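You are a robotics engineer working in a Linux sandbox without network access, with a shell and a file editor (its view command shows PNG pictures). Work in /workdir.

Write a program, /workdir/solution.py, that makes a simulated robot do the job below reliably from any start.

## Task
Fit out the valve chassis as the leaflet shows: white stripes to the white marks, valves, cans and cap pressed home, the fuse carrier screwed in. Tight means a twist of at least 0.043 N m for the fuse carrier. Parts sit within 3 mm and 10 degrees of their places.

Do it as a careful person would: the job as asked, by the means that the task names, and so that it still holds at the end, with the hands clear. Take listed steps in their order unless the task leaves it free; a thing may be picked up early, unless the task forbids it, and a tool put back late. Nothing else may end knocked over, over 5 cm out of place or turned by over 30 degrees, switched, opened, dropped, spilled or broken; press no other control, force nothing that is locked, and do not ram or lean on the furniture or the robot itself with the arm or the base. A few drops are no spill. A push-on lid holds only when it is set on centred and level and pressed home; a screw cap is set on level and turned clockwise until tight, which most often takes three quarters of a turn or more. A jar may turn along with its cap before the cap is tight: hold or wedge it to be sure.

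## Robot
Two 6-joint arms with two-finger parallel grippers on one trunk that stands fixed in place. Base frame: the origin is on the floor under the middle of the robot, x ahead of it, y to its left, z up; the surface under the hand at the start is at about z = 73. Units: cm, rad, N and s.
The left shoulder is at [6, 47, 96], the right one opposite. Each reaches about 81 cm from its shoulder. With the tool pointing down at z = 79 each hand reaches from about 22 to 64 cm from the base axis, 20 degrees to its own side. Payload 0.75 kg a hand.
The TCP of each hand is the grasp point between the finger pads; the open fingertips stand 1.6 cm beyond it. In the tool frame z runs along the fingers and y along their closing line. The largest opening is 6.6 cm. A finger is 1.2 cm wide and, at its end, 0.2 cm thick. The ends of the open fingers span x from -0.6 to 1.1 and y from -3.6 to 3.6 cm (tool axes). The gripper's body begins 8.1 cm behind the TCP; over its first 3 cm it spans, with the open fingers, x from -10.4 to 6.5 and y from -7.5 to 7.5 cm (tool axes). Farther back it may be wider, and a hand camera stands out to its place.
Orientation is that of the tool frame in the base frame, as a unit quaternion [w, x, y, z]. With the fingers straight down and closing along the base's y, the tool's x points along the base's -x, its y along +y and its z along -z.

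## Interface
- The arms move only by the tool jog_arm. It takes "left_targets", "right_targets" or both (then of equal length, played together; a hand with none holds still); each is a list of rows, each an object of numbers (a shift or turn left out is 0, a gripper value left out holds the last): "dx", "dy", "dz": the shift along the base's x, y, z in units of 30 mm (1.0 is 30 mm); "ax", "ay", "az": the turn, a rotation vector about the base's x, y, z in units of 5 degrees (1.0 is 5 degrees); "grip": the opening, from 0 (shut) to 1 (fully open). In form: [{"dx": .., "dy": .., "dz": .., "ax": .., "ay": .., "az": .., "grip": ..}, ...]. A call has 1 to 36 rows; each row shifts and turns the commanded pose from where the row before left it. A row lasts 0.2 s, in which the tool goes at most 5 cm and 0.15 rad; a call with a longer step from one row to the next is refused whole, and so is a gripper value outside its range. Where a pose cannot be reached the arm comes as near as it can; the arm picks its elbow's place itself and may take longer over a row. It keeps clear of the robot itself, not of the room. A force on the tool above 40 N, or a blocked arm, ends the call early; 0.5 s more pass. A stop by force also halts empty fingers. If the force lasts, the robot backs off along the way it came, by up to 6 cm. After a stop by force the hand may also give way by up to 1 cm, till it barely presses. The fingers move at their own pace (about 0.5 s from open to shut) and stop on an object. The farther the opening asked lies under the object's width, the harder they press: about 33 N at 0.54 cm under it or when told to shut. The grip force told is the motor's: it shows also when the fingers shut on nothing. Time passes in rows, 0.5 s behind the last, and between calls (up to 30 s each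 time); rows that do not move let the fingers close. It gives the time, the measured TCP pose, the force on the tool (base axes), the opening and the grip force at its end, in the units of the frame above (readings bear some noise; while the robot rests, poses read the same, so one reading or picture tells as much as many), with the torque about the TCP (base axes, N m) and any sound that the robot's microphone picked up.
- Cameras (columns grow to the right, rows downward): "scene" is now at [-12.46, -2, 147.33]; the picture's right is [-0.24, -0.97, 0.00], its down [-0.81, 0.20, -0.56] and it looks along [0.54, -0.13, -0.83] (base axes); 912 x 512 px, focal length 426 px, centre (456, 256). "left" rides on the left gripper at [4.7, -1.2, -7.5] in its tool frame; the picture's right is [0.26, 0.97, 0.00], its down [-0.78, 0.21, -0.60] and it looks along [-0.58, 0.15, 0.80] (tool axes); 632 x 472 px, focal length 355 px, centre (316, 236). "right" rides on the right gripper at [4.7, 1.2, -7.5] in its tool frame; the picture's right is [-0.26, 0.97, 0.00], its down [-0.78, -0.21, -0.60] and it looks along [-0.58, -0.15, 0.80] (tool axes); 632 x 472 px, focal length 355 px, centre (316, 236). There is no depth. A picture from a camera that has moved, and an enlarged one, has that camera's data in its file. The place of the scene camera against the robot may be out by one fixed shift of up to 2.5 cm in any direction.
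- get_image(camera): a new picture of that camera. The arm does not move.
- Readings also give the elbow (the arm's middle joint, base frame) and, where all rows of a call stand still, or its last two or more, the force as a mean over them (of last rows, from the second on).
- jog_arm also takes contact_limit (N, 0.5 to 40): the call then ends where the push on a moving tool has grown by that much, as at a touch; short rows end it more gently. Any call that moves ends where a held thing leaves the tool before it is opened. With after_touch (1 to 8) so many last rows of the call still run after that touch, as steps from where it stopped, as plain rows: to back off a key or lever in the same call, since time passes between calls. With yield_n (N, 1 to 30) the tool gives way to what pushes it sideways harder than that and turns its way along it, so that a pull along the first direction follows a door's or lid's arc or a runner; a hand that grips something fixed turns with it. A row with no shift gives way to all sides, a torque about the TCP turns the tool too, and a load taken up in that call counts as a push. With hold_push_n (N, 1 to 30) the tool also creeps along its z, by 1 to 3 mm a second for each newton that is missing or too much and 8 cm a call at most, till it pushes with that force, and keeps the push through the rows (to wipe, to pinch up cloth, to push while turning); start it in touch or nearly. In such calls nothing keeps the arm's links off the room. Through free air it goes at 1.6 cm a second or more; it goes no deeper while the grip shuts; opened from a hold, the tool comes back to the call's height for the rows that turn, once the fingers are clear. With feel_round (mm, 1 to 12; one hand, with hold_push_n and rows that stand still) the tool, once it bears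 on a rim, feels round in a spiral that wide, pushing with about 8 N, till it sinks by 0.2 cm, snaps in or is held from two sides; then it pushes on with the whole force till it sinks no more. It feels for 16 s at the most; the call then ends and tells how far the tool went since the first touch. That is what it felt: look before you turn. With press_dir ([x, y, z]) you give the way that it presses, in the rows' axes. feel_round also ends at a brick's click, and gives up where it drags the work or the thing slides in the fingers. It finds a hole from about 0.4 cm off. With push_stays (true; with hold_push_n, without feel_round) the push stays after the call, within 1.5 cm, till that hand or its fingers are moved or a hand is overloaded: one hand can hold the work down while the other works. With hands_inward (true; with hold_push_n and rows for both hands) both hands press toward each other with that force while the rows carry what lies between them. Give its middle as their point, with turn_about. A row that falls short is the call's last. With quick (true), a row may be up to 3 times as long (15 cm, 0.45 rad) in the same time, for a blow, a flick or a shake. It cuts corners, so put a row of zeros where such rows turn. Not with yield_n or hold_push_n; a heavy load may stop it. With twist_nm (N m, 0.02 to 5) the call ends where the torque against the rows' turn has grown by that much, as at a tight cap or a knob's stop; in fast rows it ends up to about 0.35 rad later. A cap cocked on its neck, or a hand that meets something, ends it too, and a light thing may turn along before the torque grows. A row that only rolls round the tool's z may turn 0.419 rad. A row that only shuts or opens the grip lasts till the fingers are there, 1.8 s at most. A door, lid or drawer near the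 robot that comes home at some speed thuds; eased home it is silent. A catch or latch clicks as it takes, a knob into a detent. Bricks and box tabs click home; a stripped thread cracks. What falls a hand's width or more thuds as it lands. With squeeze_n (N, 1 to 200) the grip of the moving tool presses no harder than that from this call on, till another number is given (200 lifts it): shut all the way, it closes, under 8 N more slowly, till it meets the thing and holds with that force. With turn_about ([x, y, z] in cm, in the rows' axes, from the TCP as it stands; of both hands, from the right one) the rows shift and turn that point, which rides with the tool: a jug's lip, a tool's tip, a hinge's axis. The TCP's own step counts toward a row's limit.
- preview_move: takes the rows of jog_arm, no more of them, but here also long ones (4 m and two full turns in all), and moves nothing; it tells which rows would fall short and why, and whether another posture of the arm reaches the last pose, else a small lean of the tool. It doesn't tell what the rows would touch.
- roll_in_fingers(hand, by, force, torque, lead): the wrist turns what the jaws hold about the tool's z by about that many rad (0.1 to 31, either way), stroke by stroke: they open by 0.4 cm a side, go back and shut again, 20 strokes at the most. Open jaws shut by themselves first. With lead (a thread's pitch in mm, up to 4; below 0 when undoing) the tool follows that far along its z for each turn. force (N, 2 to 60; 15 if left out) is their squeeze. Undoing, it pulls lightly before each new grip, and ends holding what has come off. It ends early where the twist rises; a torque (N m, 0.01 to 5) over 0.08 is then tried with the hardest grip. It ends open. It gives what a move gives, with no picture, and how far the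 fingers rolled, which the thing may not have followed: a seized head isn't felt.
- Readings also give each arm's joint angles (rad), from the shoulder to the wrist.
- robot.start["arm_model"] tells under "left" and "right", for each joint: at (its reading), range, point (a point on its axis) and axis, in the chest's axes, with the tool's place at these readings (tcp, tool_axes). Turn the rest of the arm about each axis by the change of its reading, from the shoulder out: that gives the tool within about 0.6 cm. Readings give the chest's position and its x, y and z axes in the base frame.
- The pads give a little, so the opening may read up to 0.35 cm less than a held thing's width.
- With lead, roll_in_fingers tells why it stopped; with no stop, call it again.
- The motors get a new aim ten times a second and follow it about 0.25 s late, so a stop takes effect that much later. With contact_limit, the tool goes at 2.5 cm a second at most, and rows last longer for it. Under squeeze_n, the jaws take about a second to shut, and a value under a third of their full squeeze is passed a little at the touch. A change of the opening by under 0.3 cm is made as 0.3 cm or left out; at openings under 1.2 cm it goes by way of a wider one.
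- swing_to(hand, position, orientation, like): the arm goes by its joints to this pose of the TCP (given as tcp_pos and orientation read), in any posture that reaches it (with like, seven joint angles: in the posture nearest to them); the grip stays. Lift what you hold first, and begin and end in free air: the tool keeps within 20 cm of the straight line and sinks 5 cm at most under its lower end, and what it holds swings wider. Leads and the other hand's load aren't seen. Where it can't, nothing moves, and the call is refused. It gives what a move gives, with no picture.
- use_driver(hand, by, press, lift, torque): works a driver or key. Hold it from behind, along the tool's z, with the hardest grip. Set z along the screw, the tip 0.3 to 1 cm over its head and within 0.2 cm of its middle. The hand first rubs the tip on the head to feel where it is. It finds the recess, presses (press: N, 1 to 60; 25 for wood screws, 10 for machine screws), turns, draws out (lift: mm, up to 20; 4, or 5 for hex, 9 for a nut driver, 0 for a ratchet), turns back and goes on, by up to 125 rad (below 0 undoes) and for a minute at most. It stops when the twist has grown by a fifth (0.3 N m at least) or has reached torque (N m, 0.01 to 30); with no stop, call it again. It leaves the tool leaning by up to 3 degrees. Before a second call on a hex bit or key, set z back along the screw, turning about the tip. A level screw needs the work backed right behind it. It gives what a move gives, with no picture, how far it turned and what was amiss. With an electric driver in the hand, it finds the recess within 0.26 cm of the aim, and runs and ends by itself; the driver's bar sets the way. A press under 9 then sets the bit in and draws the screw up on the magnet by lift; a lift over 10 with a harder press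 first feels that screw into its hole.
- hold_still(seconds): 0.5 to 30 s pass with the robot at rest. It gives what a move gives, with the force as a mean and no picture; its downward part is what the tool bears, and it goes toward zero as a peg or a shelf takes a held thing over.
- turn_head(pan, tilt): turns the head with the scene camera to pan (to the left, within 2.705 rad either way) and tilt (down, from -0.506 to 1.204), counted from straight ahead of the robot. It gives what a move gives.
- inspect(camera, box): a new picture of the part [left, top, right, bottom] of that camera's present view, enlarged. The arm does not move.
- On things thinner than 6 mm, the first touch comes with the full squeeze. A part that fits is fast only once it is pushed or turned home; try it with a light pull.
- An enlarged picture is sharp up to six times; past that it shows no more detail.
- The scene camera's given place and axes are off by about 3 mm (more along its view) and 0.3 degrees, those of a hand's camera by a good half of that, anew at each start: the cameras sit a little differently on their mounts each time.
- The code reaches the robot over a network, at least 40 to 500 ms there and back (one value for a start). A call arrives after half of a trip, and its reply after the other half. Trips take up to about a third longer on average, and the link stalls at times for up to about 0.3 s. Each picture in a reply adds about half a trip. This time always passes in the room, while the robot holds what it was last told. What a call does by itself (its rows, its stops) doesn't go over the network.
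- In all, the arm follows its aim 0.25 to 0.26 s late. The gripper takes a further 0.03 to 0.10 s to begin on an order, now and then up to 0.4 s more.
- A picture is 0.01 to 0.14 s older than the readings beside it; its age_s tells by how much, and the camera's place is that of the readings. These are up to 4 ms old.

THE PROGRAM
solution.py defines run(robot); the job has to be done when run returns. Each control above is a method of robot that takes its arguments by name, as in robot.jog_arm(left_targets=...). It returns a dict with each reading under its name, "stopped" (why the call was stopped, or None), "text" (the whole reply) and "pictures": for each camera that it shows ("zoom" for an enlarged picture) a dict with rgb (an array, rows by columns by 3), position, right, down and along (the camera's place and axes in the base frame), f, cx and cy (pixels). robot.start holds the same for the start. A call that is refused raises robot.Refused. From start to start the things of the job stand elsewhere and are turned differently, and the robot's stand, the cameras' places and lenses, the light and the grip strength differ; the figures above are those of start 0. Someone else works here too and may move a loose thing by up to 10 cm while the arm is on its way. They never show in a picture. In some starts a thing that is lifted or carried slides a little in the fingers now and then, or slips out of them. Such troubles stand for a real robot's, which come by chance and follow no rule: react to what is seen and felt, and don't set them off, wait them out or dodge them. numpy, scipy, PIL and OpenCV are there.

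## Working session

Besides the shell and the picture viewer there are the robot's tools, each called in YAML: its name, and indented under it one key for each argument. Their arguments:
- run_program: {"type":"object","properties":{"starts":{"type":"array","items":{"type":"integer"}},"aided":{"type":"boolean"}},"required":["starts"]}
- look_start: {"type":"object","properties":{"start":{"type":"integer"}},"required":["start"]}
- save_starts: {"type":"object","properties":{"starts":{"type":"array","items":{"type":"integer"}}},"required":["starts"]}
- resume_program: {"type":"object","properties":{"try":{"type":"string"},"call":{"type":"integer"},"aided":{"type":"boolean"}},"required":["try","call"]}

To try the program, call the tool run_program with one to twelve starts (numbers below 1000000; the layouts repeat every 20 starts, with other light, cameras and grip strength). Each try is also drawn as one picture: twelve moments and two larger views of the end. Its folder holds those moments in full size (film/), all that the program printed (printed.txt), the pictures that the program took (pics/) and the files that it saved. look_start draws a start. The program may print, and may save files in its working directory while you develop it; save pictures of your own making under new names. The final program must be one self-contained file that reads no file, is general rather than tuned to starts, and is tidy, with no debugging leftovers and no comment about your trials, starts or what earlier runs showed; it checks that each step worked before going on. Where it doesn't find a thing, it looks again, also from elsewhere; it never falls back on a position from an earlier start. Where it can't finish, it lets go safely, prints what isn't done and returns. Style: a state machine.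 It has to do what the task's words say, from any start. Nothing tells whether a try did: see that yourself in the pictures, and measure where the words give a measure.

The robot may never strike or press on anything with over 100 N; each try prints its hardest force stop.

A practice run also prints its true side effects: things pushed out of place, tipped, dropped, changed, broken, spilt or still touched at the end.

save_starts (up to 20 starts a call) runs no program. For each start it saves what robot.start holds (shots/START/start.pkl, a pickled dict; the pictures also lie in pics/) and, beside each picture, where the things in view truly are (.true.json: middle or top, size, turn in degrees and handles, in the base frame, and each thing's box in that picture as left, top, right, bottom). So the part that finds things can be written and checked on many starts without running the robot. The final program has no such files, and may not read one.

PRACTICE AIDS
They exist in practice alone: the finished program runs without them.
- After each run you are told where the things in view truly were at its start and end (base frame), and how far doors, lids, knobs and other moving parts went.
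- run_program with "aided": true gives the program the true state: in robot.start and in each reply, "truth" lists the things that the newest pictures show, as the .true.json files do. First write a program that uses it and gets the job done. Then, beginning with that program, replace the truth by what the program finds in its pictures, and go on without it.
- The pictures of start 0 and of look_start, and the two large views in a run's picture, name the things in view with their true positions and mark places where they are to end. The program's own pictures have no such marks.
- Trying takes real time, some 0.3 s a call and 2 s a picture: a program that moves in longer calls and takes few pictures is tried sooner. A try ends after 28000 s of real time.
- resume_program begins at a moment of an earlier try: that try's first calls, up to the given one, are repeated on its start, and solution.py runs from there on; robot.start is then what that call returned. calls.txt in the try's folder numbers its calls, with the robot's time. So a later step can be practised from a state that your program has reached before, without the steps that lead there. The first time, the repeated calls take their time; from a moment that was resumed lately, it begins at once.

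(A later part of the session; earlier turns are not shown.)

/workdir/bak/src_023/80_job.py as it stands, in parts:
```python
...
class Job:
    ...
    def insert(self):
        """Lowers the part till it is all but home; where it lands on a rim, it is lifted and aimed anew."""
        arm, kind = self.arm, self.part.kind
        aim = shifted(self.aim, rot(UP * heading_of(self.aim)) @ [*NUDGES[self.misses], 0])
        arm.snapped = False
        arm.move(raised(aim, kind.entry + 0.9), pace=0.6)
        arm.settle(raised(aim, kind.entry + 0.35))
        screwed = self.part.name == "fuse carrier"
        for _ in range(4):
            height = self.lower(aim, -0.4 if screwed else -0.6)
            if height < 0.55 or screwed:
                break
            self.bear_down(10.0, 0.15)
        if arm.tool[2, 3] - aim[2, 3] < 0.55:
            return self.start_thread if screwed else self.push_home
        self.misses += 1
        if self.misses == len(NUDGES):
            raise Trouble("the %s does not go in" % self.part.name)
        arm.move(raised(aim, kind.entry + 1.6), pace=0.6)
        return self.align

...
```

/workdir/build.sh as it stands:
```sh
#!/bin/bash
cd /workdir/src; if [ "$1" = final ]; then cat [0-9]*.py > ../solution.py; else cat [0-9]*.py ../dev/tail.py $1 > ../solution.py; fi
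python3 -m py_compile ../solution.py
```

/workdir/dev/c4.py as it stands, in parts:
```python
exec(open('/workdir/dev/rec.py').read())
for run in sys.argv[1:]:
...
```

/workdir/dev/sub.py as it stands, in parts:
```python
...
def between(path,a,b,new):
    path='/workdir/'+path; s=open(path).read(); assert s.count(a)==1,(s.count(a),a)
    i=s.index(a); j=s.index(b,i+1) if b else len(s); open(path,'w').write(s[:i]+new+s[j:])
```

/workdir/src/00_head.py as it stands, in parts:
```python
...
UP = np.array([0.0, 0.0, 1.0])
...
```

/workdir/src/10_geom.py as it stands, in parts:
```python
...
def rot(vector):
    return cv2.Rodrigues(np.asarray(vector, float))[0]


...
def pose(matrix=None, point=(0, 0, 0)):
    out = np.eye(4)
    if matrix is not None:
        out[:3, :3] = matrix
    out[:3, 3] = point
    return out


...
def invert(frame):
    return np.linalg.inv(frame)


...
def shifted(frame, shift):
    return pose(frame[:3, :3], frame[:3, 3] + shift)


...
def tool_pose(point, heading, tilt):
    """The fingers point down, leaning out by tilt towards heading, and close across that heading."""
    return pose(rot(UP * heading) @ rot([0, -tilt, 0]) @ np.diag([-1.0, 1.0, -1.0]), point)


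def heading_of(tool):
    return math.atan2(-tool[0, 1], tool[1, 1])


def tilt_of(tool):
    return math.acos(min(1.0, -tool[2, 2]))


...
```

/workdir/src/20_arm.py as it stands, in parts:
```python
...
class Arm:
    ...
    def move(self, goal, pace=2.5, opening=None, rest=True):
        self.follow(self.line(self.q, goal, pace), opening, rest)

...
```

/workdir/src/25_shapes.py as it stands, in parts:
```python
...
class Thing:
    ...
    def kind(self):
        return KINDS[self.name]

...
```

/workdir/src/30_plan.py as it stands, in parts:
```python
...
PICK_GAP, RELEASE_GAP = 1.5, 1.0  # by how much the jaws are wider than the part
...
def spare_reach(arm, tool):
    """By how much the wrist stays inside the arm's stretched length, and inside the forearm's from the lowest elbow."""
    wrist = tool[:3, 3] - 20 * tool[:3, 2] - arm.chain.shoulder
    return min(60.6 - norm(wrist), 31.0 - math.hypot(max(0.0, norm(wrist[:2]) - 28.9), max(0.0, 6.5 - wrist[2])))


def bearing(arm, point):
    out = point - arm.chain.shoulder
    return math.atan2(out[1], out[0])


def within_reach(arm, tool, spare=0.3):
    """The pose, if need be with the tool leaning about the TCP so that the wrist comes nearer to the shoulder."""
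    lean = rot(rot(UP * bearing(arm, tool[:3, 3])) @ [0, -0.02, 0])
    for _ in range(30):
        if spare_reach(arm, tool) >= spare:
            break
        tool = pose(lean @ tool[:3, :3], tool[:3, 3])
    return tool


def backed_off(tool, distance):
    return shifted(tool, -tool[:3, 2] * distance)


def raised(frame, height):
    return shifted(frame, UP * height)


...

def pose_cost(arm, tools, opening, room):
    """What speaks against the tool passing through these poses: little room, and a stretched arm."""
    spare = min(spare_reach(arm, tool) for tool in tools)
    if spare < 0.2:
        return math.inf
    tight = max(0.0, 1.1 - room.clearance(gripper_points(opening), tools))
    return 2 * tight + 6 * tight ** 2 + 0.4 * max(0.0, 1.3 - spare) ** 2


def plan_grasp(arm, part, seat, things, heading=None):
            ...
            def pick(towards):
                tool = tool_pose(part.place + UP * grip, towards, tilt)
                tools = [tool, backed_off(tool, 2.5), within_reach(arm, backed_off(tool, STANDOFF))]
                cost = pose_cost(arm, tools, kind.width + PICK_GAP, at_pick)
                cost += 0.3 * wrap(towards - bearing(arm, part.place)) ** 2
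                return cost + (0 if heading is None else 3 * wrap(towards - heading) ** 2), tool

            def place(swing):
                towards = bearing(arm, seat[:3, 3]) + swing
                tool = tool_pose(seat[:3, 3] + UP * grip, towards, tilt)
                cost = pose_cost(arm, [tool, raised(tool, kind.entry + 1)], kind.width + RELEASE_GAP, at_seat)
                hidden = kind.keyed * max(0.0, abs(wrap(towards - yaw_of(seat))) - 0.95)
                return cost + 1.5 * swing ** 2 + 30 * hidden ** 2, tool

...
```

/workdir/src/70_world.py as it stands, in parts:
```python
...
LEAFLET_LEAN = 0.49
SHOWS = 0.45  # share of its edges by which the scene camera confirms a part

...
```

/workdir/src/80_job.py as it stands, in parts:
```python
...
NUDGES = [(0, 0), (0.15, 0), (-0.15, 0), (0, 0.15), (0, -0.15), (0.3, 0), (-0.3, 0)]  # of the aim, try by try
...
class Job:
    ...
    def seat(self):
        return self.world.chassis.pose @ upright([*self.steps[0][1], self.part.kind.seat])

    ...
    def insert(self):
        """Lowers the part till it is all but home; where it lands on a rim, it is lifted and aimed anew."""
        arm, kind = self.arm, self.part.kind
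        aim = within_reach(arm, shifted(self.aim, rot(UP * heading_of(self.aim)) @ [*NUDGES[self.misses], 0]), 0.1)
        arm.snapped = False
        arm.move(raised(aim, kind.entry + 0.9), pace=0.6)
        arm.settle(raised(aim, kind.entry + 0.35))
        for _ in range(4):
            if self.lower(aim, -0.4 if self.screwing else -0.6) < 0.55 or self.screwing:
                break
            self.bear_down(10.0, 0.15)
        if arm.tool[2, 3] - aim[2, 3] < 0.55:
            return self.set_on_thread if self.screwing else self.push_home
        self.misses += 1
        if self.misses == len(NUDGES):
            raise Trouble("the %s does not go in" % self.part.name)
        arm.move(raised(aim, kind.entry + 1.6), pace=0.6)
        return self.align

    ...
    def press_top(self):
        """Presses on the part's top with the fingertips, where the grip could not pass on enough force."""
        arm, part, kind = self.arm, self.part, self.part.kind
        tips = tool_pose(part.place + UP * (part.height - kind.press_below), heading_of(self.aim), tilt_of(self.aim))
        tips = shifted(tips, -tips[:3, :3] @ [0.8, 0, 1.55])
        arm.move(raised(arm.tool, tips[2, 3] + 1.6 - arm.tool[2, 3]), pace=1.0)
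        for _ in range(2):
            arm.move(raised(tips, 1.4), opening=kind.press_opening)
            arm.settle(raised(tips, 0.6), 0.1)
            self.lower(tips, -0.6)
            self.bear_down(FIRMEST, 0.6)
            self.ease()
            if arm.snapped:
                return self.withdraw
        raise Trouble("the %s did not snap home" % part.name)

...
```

```bash
cd /workdir; grep -h -A1 "^approach" runs/02[36]_*/log.txt | grep -v '^--' | paste - - | awk '{n=$2; if($3!~/^#/) n=n" "$3; for(i=1;i<=NF;i++) if($i=="plan"){print n, $(i+3), $(i+6), $(i+7)}}' | sort | uniq -c; python3 dev/p1.py -1 0 4 2>&1 | cut -c1-120
```

```text
     12 black valve 6.6 h-22 t25
     10 black valve 6.6 h-23 t25
      1 black valve 6.6 h-7 t30
      2 black valve 6.6 h-7 t35
     14 brown valve 5.6 h39 t25
      8 brown valve 5.6 h40 t25
      1 brown valve 5.6 h47 t25
     16 can 6.0 h44 t25
      7 can 6.0 h45 t25
     18 can 6.0 h72 t25
      5 can 6.0 h73 t25
      1 can 6.7 h67 t30
      5 can 6.7 h68 t30
      4 can 7.4 h59 t35
     13 can 7.4 h60 t35
      1 can 7.4 h61 t35
     11 capacitor 5.8 h55 t25
      2 capacitor 5.8 h56 t25
      3 capacitor 6.6 h23 t25
      1 capacitor 6.6 h31 t25
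      5 capacitor 6.6 h47 t25
      2 capacitor 6.6 h48 t25
      1 fuse carrier 3.3 h38 t0
      1 fuse carrier 3.3 h38 t4
     14 fuse carrier 3.3 h39 t0
      7 fuse carrier 3.3 h39 t4
      1 fuse carrier 3.3 h40 t0
      8 green valve 5.8 h-42 t30
      1 green valve 5.8 h-43 t25
      9 green valve 5.8 h-43 t30
      3 green valve 6.6 h-42 t30
      2 green valve 6.6 h-43 t30
      1 green valve 6.6 h-43 t35
     11 red valve 5.4 h-39 t25
     13 red valve 5.4 h-40 t25
     13 red valve 5.4 h-43 t25
     11 red valve 5.4 h-44 t25
     11 red valve 5.4 h-51 t25
     11 red valve 5.4 h-51 t30
      1 red valve 5.4 h-52 t25
      1 red valve 5.4 h-52 t30
      9 white cap 2.2 h-38 t20
      3 white cap 2.2 h-38 t25
     14 white cap 2.2 h-39 t20
0 fuse carrier  2.32 grip 3.3 t 0 h  53 h  39 clear 0.67 1.25 reach 3.9 0.5
0 capacitor     0.38 grip 5.8 t25 h  57 h  55 clear 1.05 3.00 reach 6.3 2.6
0 green valve   0.68 grip 5.8 t30 h -12 h -59 clear 1.07 2.87 reach 9.3 0.7
0 black valve   0.79 grip 6.6 t25 h -36 h -23 clear 1.03 1.02 reach 2.7 3.4
0 white cap     0.24 grip 2.2 t20 h -37 h -39 clear 1.23 3.44 reach 6.9 1.8
0 red valve     0.12 grip 5.4 t25 h -24 h -51 clear 1.67 3.43 reach 13.4 0.8
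0 red valve     0.28 grip 5.4 t25 h -78 h -40 clear 3.64 2.04 reach 10.2 5.4
0 red valve     0.00 grip 5.4 t25 h -32 h -44 clear 3.73 2.23 reach 8.2 9.9
0 can           0.99 grip 6.7 t30 h  15 h  68 clear 2.12 1.10 reach 21.6 0.9
0 can           0.31 grip 6.0 t25 h  19 h  72 clear 1.72 1.08 reach 16.9 3.8
0 can           0.00 grip 6.0 t25 h  13 h  44 clear 3.71 1.75 reach 12.7 9.1
0 brown valve   0.21 grip 5.6 t25 h -16 h  47 clear 3.92 2.36 reach 12.9 13.3
0 7s
4 fuse carrier  1.78 grip 3.3 t 0 h  60 h  39 clear 0.75 1.25 reach 15.3 0.4
4 capacitor     0.36 grip 5.8 t25 h  60 h  55 clear 1.05 3.00 reach 18.1 2.6
4 green valve   0.68 grip 5.8 t30 h -14 h -59 clear 1.07 2.87 reach 15.6 0.7
4 black valve   0.78 grip 6.6 t25 h -38 h -23 clear 1.03 1.02 reach 9.2 3.4
4 white cap     9.66 grip 2.2 t20 h -34 h -39 clear 0.00 3.44 reach 20.3 1.8
4 red valve     0.13 grip 5.4 t25 h -26 h -51 clear 1.67 3.43 reach 19.0 0.8
4 red valve     0.25 grip 5.4 t25 h -80 h -40 clear 3.64 2.04 reach 16.8 5.4
4 red valve     0.00 grip 5.4 t25 h -34 h -44 clear 3.73 2.23 reach 14.3 9.9
4 can           1.02 grip 6.7 t30 h  14 h  68 clear 2.15 1.10 reach 26.3 0.9
4 can           0.35 grip 6.0 t25 h   5 h  72 clear 2.55 1.08 reach 26.0 3.8
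4 can           0.00 grip 6.0 t25 h  18 h  44 clear 3.74 1.75 reach 23.8 9.1
4 brown valve   0.26 grip 5.6 t25 h -13 h  47 clear 3.94 2.36 reach 22.5 13.3
4 6s
```

```bash
cd /workdir; python3 - <<'E'
import sys; sys.path.insert(0,'/workdir/dev'); from sub import *
between('src/30_plan.py','def within_reach(','def backed_off(','''def within_reach(arm, tool, spare=0.3, about=None, lift=0.0):
    """The pose, if need be leaning about a point (the TCP) till it is in reach, and still is when raised by lift."""
    pivot = pose(point=tool[:3, 3] if about is None else about)
    lean = pivot @ pose(rot(rot(UP * bearing(arm, tool[:3, 3])) @ [0, -0.01, 0])) @ invert(pivot)
    for _ in range(60):
        if min(spare_reach(arm, tool), spare_reach(arm, raised(tool, lift))) >= spare:
            break
        tool = lean @ tool
    return tool


''')
sub('src/30_plan.py',("0.4 * max(0.0, 1.3 - spare) ** 2","1.2 * max(0.0, 1.5 - spare) ** 2"))
sub('src/80_job.py',("""        aim = within_reach(arm, shifted(self.aim, rot(UP * heading_of(self.aim)) @ [*NUDGES[self.misses], 0]), 0.1)
""","""        aim = shifted(self.aim, rot(UP * heading_of(self.aim)) @ [*NUDGES[self.misses], 0])
        aim = within_reach(arm, aim, 0.15, self.seat[:3, 3], kind.entry + 1.6)
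"""))
E
python3 dev/p1.py -1 0 2>&1 | cut -c1-120;  python3 dev/p1.py 2.5 $(seq 0 19) 2>&1 | grep -v 's$' | cut -c1-120; grep -n "arm.move(\|settle(" src/80_job.py
```

```text
0 fuse carrier  3.02 grip 3.3 t 4 h  63 h  39 clear 0.63 1.32 reach 4.9 1.8
0 capacitor     0.38 grip 5.8 t25 h  57 h  55 clear 1.05 3.00 reach 6.3 2.6
0 green valve   0.98 grip 6.6 t35 h -12 h -59 clear 1.21 2.77 reach 10.6 2.1
0 black valve   0.79 grip 6.6 t25 h -36 h -23 clear 1.03 1.02 reach 2.7 3.4
0 white cap     0.24 grip 2.2 t20 h -37 h -39 clear 1.23 3.44 reach 6.9 1.8
0 red valve     0.21 grip 5.4 t30 h -24 h -51 clear 1.70 3.54 reach 14.6 2.2
0 red valve     0.28 grip 5.4 t25 h -78 h -40 clear 3.64 2.04 reach 10.2 5.4
0 red valve     0.00 grip 5.4 t25 h -32 h -44 clear 3.73 2.23 reach 8.2 9.9
0 can           1.07 grip 7.4 t35 h   5 h  60 clear 1.89 1.16 reach 22.2 2.7
0 can           0.31 grip 6.0 t25 h  19 h  72 clear 1.72 1.08 reach 16.9 3.8
0 can           0.00 grip 6.0 t25 h  13 h  44 clear 3.71 1.75 reach 12.7 9.1
0 brown valve   0.21 grip 5.6 t25 h -16 h  47 clear 3.92 2.36 reach 12.9 13.3
0 6s
0 fuse carrier  3.02 grip 3.3 t 4 h  63 h  39 clear 0.63 1.32 reach 4.9 1.8
1 fuse carrier  3.46 grip 3.3 t 4 h  84 h  39 clear 0.60 1.32 reach 7.6 1.9
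2 fuse carrier  2.77 grip 3.3 t 4 h  88 h  39 clear 0.69 1.32 reach 9.7 1.9
3 fuse carrier  2.58 grip 3.3 t 4 h  66 h  39 clear 0.69 1.32 reach 10.4 1.9
4 white cap     9.66 grip 2.2 t20 h -34 h -39 clear 0.00 3.44 reach 20.3 1.8
6 fuse carrier  2.84 grip 3.3 t 4 h 105 h  39 clear 0.72 1.32 reach 3.4 1.8
6 capacitor     3.18 grip 6.6 t25 h  81 h  31 clear 0.62 3.37 reach 1.1 2.9
9 fuse carrier  2.68 grip 3.3 t 4 h 122 h  39 clear 0.80 1.32 reach 3.8 1.9
9 capacitor     6.28 grip 6.6 t25 h  89 h  23 clear 0.34 3.38 reach 0.8 2.7
11 fuse carrier  3.14 grip 3.3 t 4 h 107 h  39 clear 0.67 1.32 reach 8.1 1.9
12 fuse carrier  2.75 grip 3.3 t 4 h 107 h  39 clear 0.73 1.32 reach 8.2 1.9
13 fuse carrier  3.16 grip 3.3 t 4 h  74 h  39 clear 0.62 1.32 reach 8.5 1.9
14 fuse carrier  2.93 grip 3.3 t 4 h 106 h  39 clear 0.70 1.32 reach 7.9 1.8
15 fuse carrier  2.94 grip 3.3 t 4 h  83 h  39 clear 0.66 1.32 reach 6.0 1.9
16 fuse carrier  2.56 grip 3.3 t 0 h  62 h  39 clear 0.80 1.25 reach 6.4 0.5
17 fuse carrier  3.37 grip 3.3 t 4 h -79 h  39 clear 0.69 1.32 reach 1.5 1.8
17 capacitor     10.47 grip 6.6 t25 h  65 h  15 clear -0.01 3.42 reach 1.2 2.2
18 fuse carrier  3.88 grip 3.3 t 4 h  95 h  39 clear 0.68 1.32 reach 0.6 1.8
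18 capacitor     10.37 grip 6.6 t30 h  65 h  23 clear 0.00 3.27 reach 1.2 4.1
18 can           4.11 grip 7.4 t25 h  18 h  44 clear 0.48 1.89 reach 4.0 9.1
19 fuse carrier  2.76 grip 3.3 t 4 h  74 h  39 clear 0.68 1.32 reach 9.7 1.8
101:            arm.move(raised(goal, height - (0.7 if in_between else 0.25)), pace=0.5, rest=False)
147:        arm.move(within_reach(arm, raised(arm.tool, np.clip(TABLE + 22 - arm.tool[2, 3], 1, 14))), pace=1.2)
156:        arm.settle(within_reach(arm, raised(down, 1.8)))
246:        arm.move(within_reach(arm, backed_off(pick, 4.0)), pace=1.2)
247:        arm.move(backed_off(pick, 1.2), pace=0.8)
248:        arm.settle(pick, 0.1)
254:        arm.move(within_reach(arm, raised(arm.tool, 2.3)), pace=0.5)
282:            arm.move(within_reach(arm, raised(self.aim, part.kind.entry + 1.6)), pace=1.0)
291:        arm.move(raised(aim, kind.entry + 0.9), pace=0.6)
292:        arm.settle(raised(aim, kind.entry + 0.35))
302:        arm.move(raised(aim, kind.entry + 1.6), pace=0.6)
316:        arm.move(raised(arm.tool, tips[2, 3] + 1.6 - arm.tool[2, 3]), pace=1.0)
318:            arm.move(raised(tips, 1.4), opening=kind.press_opening)
319:            arm.settle(raised(tips, 0.6), 0.1)
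328:        self.arm.move(self.arm.tool)
337:        arm.move(start)
341:                arm.settle(start, 0.1)
358:        arm.move(within_reach(arm, raised(arm.tool, rise)), pace=1.2)
```

```bash
cd /workdir; python3 - <<'E'
import sys; sys.path.insert(0,'/workdir/dev'); from sub import *
sub('src/30_plan.py',
("def pose_cost(arm, tools, opening, room):","def pose_cost(arm, tools, opening, room, stretch_cost):"),
("1.2 * max(0.0, 1.5 - spare) ** 2","stretch_cost * max(0.0, 1.3 - spare) ** 2"),
("cost = pose_cost(arm, tools, kind.width + PICK_GAP, at_pick)","cost = pose_cost(arm, tools, kind.width + PICK_GAP, at_pick, 0.4)"),
("[tool, raised(tool, kind.entry + 1)], kind.width + RELEASE_GAP, at_seat)","[tool, raised(tool, kind.entry + 1)], kind.width + RELEASE_GAP, at_seat, 1.5)"))
sub('src/80_job.py',("""        tips = tool_pose(part.place + UP * (part.height - kind.press_below), heading_of(self.aim), tilt_of(self.aim))
        tips = shifted(tips, -tips[:3, :3] @ [0.8, 0, 1.55])
        arm.move(raised(arm.tool, tips[2, 3] + 1.6 - arm.tool[2, 3]), pace=1.0)
""","""        top = part.place + UP * (part.height - kind.press_below)
        tips = tool_pose(top, heading_of(self.aim), tilt_of(self.aim))
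        tips = within_reach(arm, shifted(tips, -tips[:3, :3] @ [0.8, 0, 1.55]), 0.15, top, 1.4)
        arm.move(within_reach(arm, raised(arm.tool, tips[2, 3] + 1.6 - arm.tool[2, 3]), 0.15), pace=1.0)
"""))
sub('src/70_world.py',("SHOWS = 0.45","SHOWS = 0.42"))
E
python3 dev/p1.py -1 0 2>&1 | cut -c1-120;  python3 dev/p1.py 3 $(seq 0 19) 2>&1 | grep -v 's$' | cut -c1-120; for r in 105 117; do sed -n '/^approach can/,/^approach brown/p' runs/026_start$r/log.txt | grep -v "^take\|^withdraw\|^approach\|close\|^push_home" | cut -c1-110 | head -58; echo; done
```

```text
0 fuse carrier  3.02 grip 3.3 t 4 h  63 h  39 clear 0.63 1.32 reach 4.9 1.8
0 capacitor     0.38 grip 5.8 t25 h  57 h  55 clear 1.05 3.00 reach 6.3 2.6
0 green valve   0.98 grip 6.6 t35 h -12 h -59 clear 1.21 2.77 reach 10.6 2.1
0 black valve   0.79 grip 6.6 t25 h -36 h -23 clear 1.03 1.02 reach 2.7 3.4
0 white cap     0.24 grip 2.2 t20 h -37 h -39 clear 1.23 3.44 reach 6.9 1.8
0 red valve     0.21 grip 5.4 t30 h -24 h -51 clear 1.70 3.54 reach 14.6 2.2
0 red valve     0.28 grip 5.4 t25 h -78 h -40 clear 3.64 2.04 reach 10.2 5.4
0 red valve     0.00 grip 5.4 t25 h -32 h -44 clear 3.73 2.23 reach 8.2 9.9
0 can           1.07 grip 7.4 t35 h   5 h  60 clear 1.89 1.16 reach 22.2 2.7
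0 can           0.31 grip 6.0 t25 h  19 h  72 clear 1.72 1.08 reach 16.9 3.8
0 can           0.00 grip 6.0 t25 h  13 h  44 clear 3.71 1.75 reach 12.7 9.1
0 brown valve   0.21 grip 5.6 t25 h -16 h  47 clear 3.92 2.36 reach 12.9 13.3
0 6s
0 fuse carrier  3.02 grip 3.3 t 4 h  63 h  39 clear 0.63 1.32 reach 4.9 1.8
1 fuse carrier  3.28 grip 3.3 t 0 h  94 h  39 clear 0.69 1.25 reach 6.9 0.5
4 white cap     9.66 grip 2.2 t20 h -34 h -39 clear 0.00 3.44 reach 20.3 1.8
6 capacitor     3.02 grip 6.6 t25 h  81 h  31 clear 0.62 3.37 reach 1.1 2.9
9 capacitor     5.84 grip 6.6 t25 h  89 h  23 clear 0.34 3.38 reach 0.8 2.7
11 fuse carrier  3.14 grip 3.3 t 4 h 107 h  39 clear 0.67 1.32 reach 8.1 1.9
17 fuse carrier  3.37 grip 3.3 t 4 h -79 h  39 clear 0.69 1.32 reach 1.5 1.8
17 capacitor     10.39 grip 6.6 t30 h  73 h  23 clear 0.00 3.27 reach 0.9 4.1
18 fuse carrier  3.16 grip 3.3 t 4 h  95 h  39 clear 0.68 1.32 reach 0.6 1.8
18 capacitor     10.24 grip 6.6 t30 h  65 h  23 clear 0.00 3.27 reach 1.2 4.1
18 can           4.11 grip 7.4 t25 h  18 h  44 clear 0.48 1.89 reach 4.0 9.1
   plan 1.07 grip 7.4 h47 t35 h60 t35
   settle 1 [0.01 -0.07 -0.02] [1 1 -1]
align can #326 t=708 [48.27 7.03 92.31] F [0 1 0] op 3.24
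   held  [0.91, 0.91] moved [-0.00 -0.01 0.07] [0.5 0.6 -0.0] 
   chassis  [0.83] [0.07 -0.04 -0.02] 0.1 
insert can #327 t=708 [48.28 7.02 92.33] F [0 1 0] op 3.24
   settle 4 [0.02 0.05 -0.21] [-2 -1 -1]
   lower 14 [0.01 0.04 1.47] [-0 1 4]
   bear 2 [-0.02 -0.00 0.00] [1 1 10] False
   lower 0 [-0.01 0.04 1.47] [1 1 10]
   bear 0 [0.00 0.00 0.00] [1 1 10] False
   lower 0 [-0.01 0.04 1.47] [1 1 10]
   bear 0 [0.00 0.00 0.00] [1 1 10] False
   lower 0 [-0.01 0.04 1.47] [1 1 10]
   bear 0 [0.00 0.00 0.00] [1 1 10] False
align can #349 t=752 [48.69 6.85 92.10] F [2 3 0] op 3.24
   held  [0.91, 0.91] moved [0.07 0.10 -0.00] [0.9 -0.7 0.0] 
   chassis  [0.81] [-0.02 -0.08 0.01] 0.2 
insert can #350 t=752 [48.71 6.85 92.12] F [2 3 0] op 3.24
   settle 4 [0.10 0.10 0.06] [2 4 1]
   lower 12 [-0.00 0.06 1.45] [-2 -3 4]
   bear 1 [-0.30 -0.32 -1.29] [-0 -0 2] False
   lower 1 [-0.14 0.00 0.10] [-3 -4 4]
   bear 3 [0.04 0.02 -0.03] [2 3 16] False
   let_go [-0.03 0.01 0.03] F was [-1 -1 5] 
press_top can #378 t=804 [48.64 6.95 83.92] F [-0 -0 0] op 4.32
   settle 1 [-0.04 0.06 0.00] [-1 -2 0]
   lower 2 [0.12 -0.06 0.10] [-1 -2 4]
    ! 387 jog_arm  heard: snap
   bear 4 [-0.08 -0.11 -0.14] [3 5 18] True
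   plan 0.36 grip 6.0 h23 t25 h72 t25
   settle 1 [0.04 -0.06 0.05] [-1 -1 -1]
align can #399 t=851 [48.87 0.84 91.27] F [2 3 -0] op 3.3
   held  [0.94, 0.94] moved [0.09 0.04 0.03] [0.4 0.2 0.0] 
   chassis  [0.84] [-0.05 0.14 -0.04] -0.4 
insert can #400 t=851 [48.86 0.83 91.13] F [2 3 -0] op 3.3
   settle 2 [0.03 0.03 0.09] [0 1 -0]
   lower 19 [0.02 0.11 0.06] [-2 -2 11]
   bear 2 [-0.01 -0.07 -0.00] [1 1 16] False
   let_go [-0.42 0.46 0.05] F was [-1 -3 0] 
press_top can #429 t=903 [48.34 1.22 82.70] F [-2 -2 0] op 4.29
   settle 1 [0.00 0.10 -0.06] [0 -1 -1]
   lower 3 [0.05 0.05 0.08] [-3 -2 5]
    ! 441 jog_arm  heard: snap
   bear 6 [-0.11 -0.02 -0.11] [2 2 23] True
   plan 0.00 grip 6.0 h20 t25 h44 t25
   settle 1 [-0.00 0.00 -0.07] [0 0 -2]
align can #453 t=954 [48.56 -5.56 91.03] F [1 0 0] op 3.28
   held  [0.85, 0.85] moved [0.08 0.02 0.00] [0.3 -0.1 0.0] 
   chassis  [0.84] [-0.01 -0.05 -0.02] 0.1 
insert can #454 t=954 [48.58 -5.54 91.06] F [1 0 0] op 3.28
   settle 2 [-0.00 -0.04 0.07] [0 -2 -0]
   lower 23 [-0.00 0.05 0.09] [-2 -1 6]
   bear 2 [0.04 -0.02 -0.03] [-1 -0 16] False
   let_go [0.01 -0.03 -0.02] F was [-1 -0 3] 
press_top can #488 t=1015 [48.71 -5.45 82.48] F [-0 -0 -0] op 4.34
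   settle 1 [0.04 0.02 0.00] [2 2 -1]
   lower 4 [0.07 0.05 0.09] [-0 -0 4]

   plan 0.74 grip 6.7 h44 t30 h67 t30
   settle 1 [0.03 0.01 0.04] [0 0 -1]
align can #351 t=626 [48.13 6.28 92.45] F [1 1 1] op 3.33
   held  [0.93, 0.93] moved [-0.00 0.12 0.10] [0.6 0.9 0.0] 
   chassis  [0.82] [0.09 0.16 -0.18] 0.1 
insert can #352 t=626 [48.22 6.27 92.29] F [1 1 1] op 3.33
   settle 4 [0.05 -0.21 -1.44] [5 6 -0]
   lower 9 [-0.06 0.10 1.70] [-2 -2 4]
   bear 1 [-0.01 -0.26 -0.11] [-1 -2 10] False
   lower 0 [-0.08 -0.16 1.59] [-1 -2 10]
   bear 0 [0.00 0.00 0.00] [-1 -2 10] False
   lower 0 [-0.08 -0.16 1.59] [-1 -2 10]
   bear 0 [0.00 0.00 0.00] [-1 -2 10] False
   lower 0 [-0.08 -0.16 1.59] [-1 -2 10]
   bear 0 [0.00 0.00 0.00] [-1 -2 10] False
align can #368 t=654 [48.59 6.17 92.50] F [-4 -4 -1] op 3.27
   held  [0.9, 0.89] moved [-0.04 -0.05 0.01] [-0.1 0.1 -0.0] 
   chassis  [0.8] [0.07 0.03 0.14] 0.1 
insert can #369 t=654 [48.67 6.16 92.49] F [-4 -4 -1] op 3.27
   settle 4 [0.02 -0.02 0.42] [-2 -3 -1]
   lower 15 [-0.07 0.14 1.44] [-8 -8 5]
   bear 1 [-0.15 -0.24 -1.04] [2 2 2] False
   lower 3 [-0.16 0.00 0.33] [-11 -12 5]
   bear 3 [0.01 0.01 -0.28] [-1 -1 14] False
   let_go [-0.30 0.03 -0.74] F was [-2 -3 1] 
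press_top can #403 t=703 [48.16 6.32 82.53] F [1 1 0] op 4.36
   settle 3 [-0.01 0.01 -0.08] [1 -0 -1]
   lower 1 [0.03 0.12 0.34] [1 1 5]
    ! 415 jog_arm  heard: snap
   bear 6 [0.01 -0.08 -0.22] [3 4 25] True
   plan 0.32 grip 6.0 h14 t25 h72 t25
   settle 1 [0.05 -0.02 0.07] [-1 -1 -1]
align can #427 t=748 [48.50 0.17 91.01] F [4 3 0] op 3.3
   held  [0.92, 0.92] moved [0.06 0.03 0.02] [0.2 0.0 0.0] 
   chassis  [0.86] [-0.21 -0.12 -0.01] -0.4 
insert can #428 t=748 [48.52 0.17 90.99] F [4 3 0] op 3.3
   settle 2 [0.00 0.00 -0.11] [3 4 -0]
   lower 16 [0.01 0.05 1.42] [-0 -0 5]
   bear 2 [0.07 -0.01 -0.02] [1 2 13] False
   lower 0 [0.08 0.04 1.40] [1 2 13]
   bear 0 [0.00 0.00 0.00] [1 2 13] False
   lower 0 [0.08 0.04 1.40] [1 2 13]
   bear 0 [0.00 0.00 0.00] [1 2 13] False
   lower 0 [0.08 0.04 1.40] [1 2 13]
   bear 0 [0.00 0.00 0.00] [1 2 13] False
align can #450 t=784 [48.38 -0.33 91.40] F [3 3 1] op 3.3
   held  [0.92, 0.92] moved [-0.01 -0.05 0.01] [-0.6 0.1 -0.0] 
   chassis  [0.88] [0.02 0.01 0.00] -0.0 
insert can #451 t=784 [48.44 -0.35 91.36] F [3 3 1] op 3.3
   settle 4 [0.01 -0.01 0.21] [-1 -1 -0]
   lower 10 [0.01 0.11 3.43] [-1 -2 5]
   bear 1 [-0.16 -0.36 -1.10] [1 2 5] False
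   lower 0 [-0.16 -0.25 2.33] [1 2 5]
   bear 1 [-0.09 -0.07 -0.40] [2 2 2] False
   lower 8 [-0.05 0.03 0.08] [-4 -4 6]
   bear 2 [0.01 -0.00 -0.11] [1 2 15] False
   let_go [-0.08 0.05 0.11] F was [1 -0 1] 
press_top can #485 t=833 [48.19 -0.02 82.64] F [0 0 1] op 4.32
```

```bash
cd /workdir; ./build.sh && rm -rf bak/src_027 && cp -r src bak/src_027 && awk 'length>120' src/*.py
```

```text
(no output)
```

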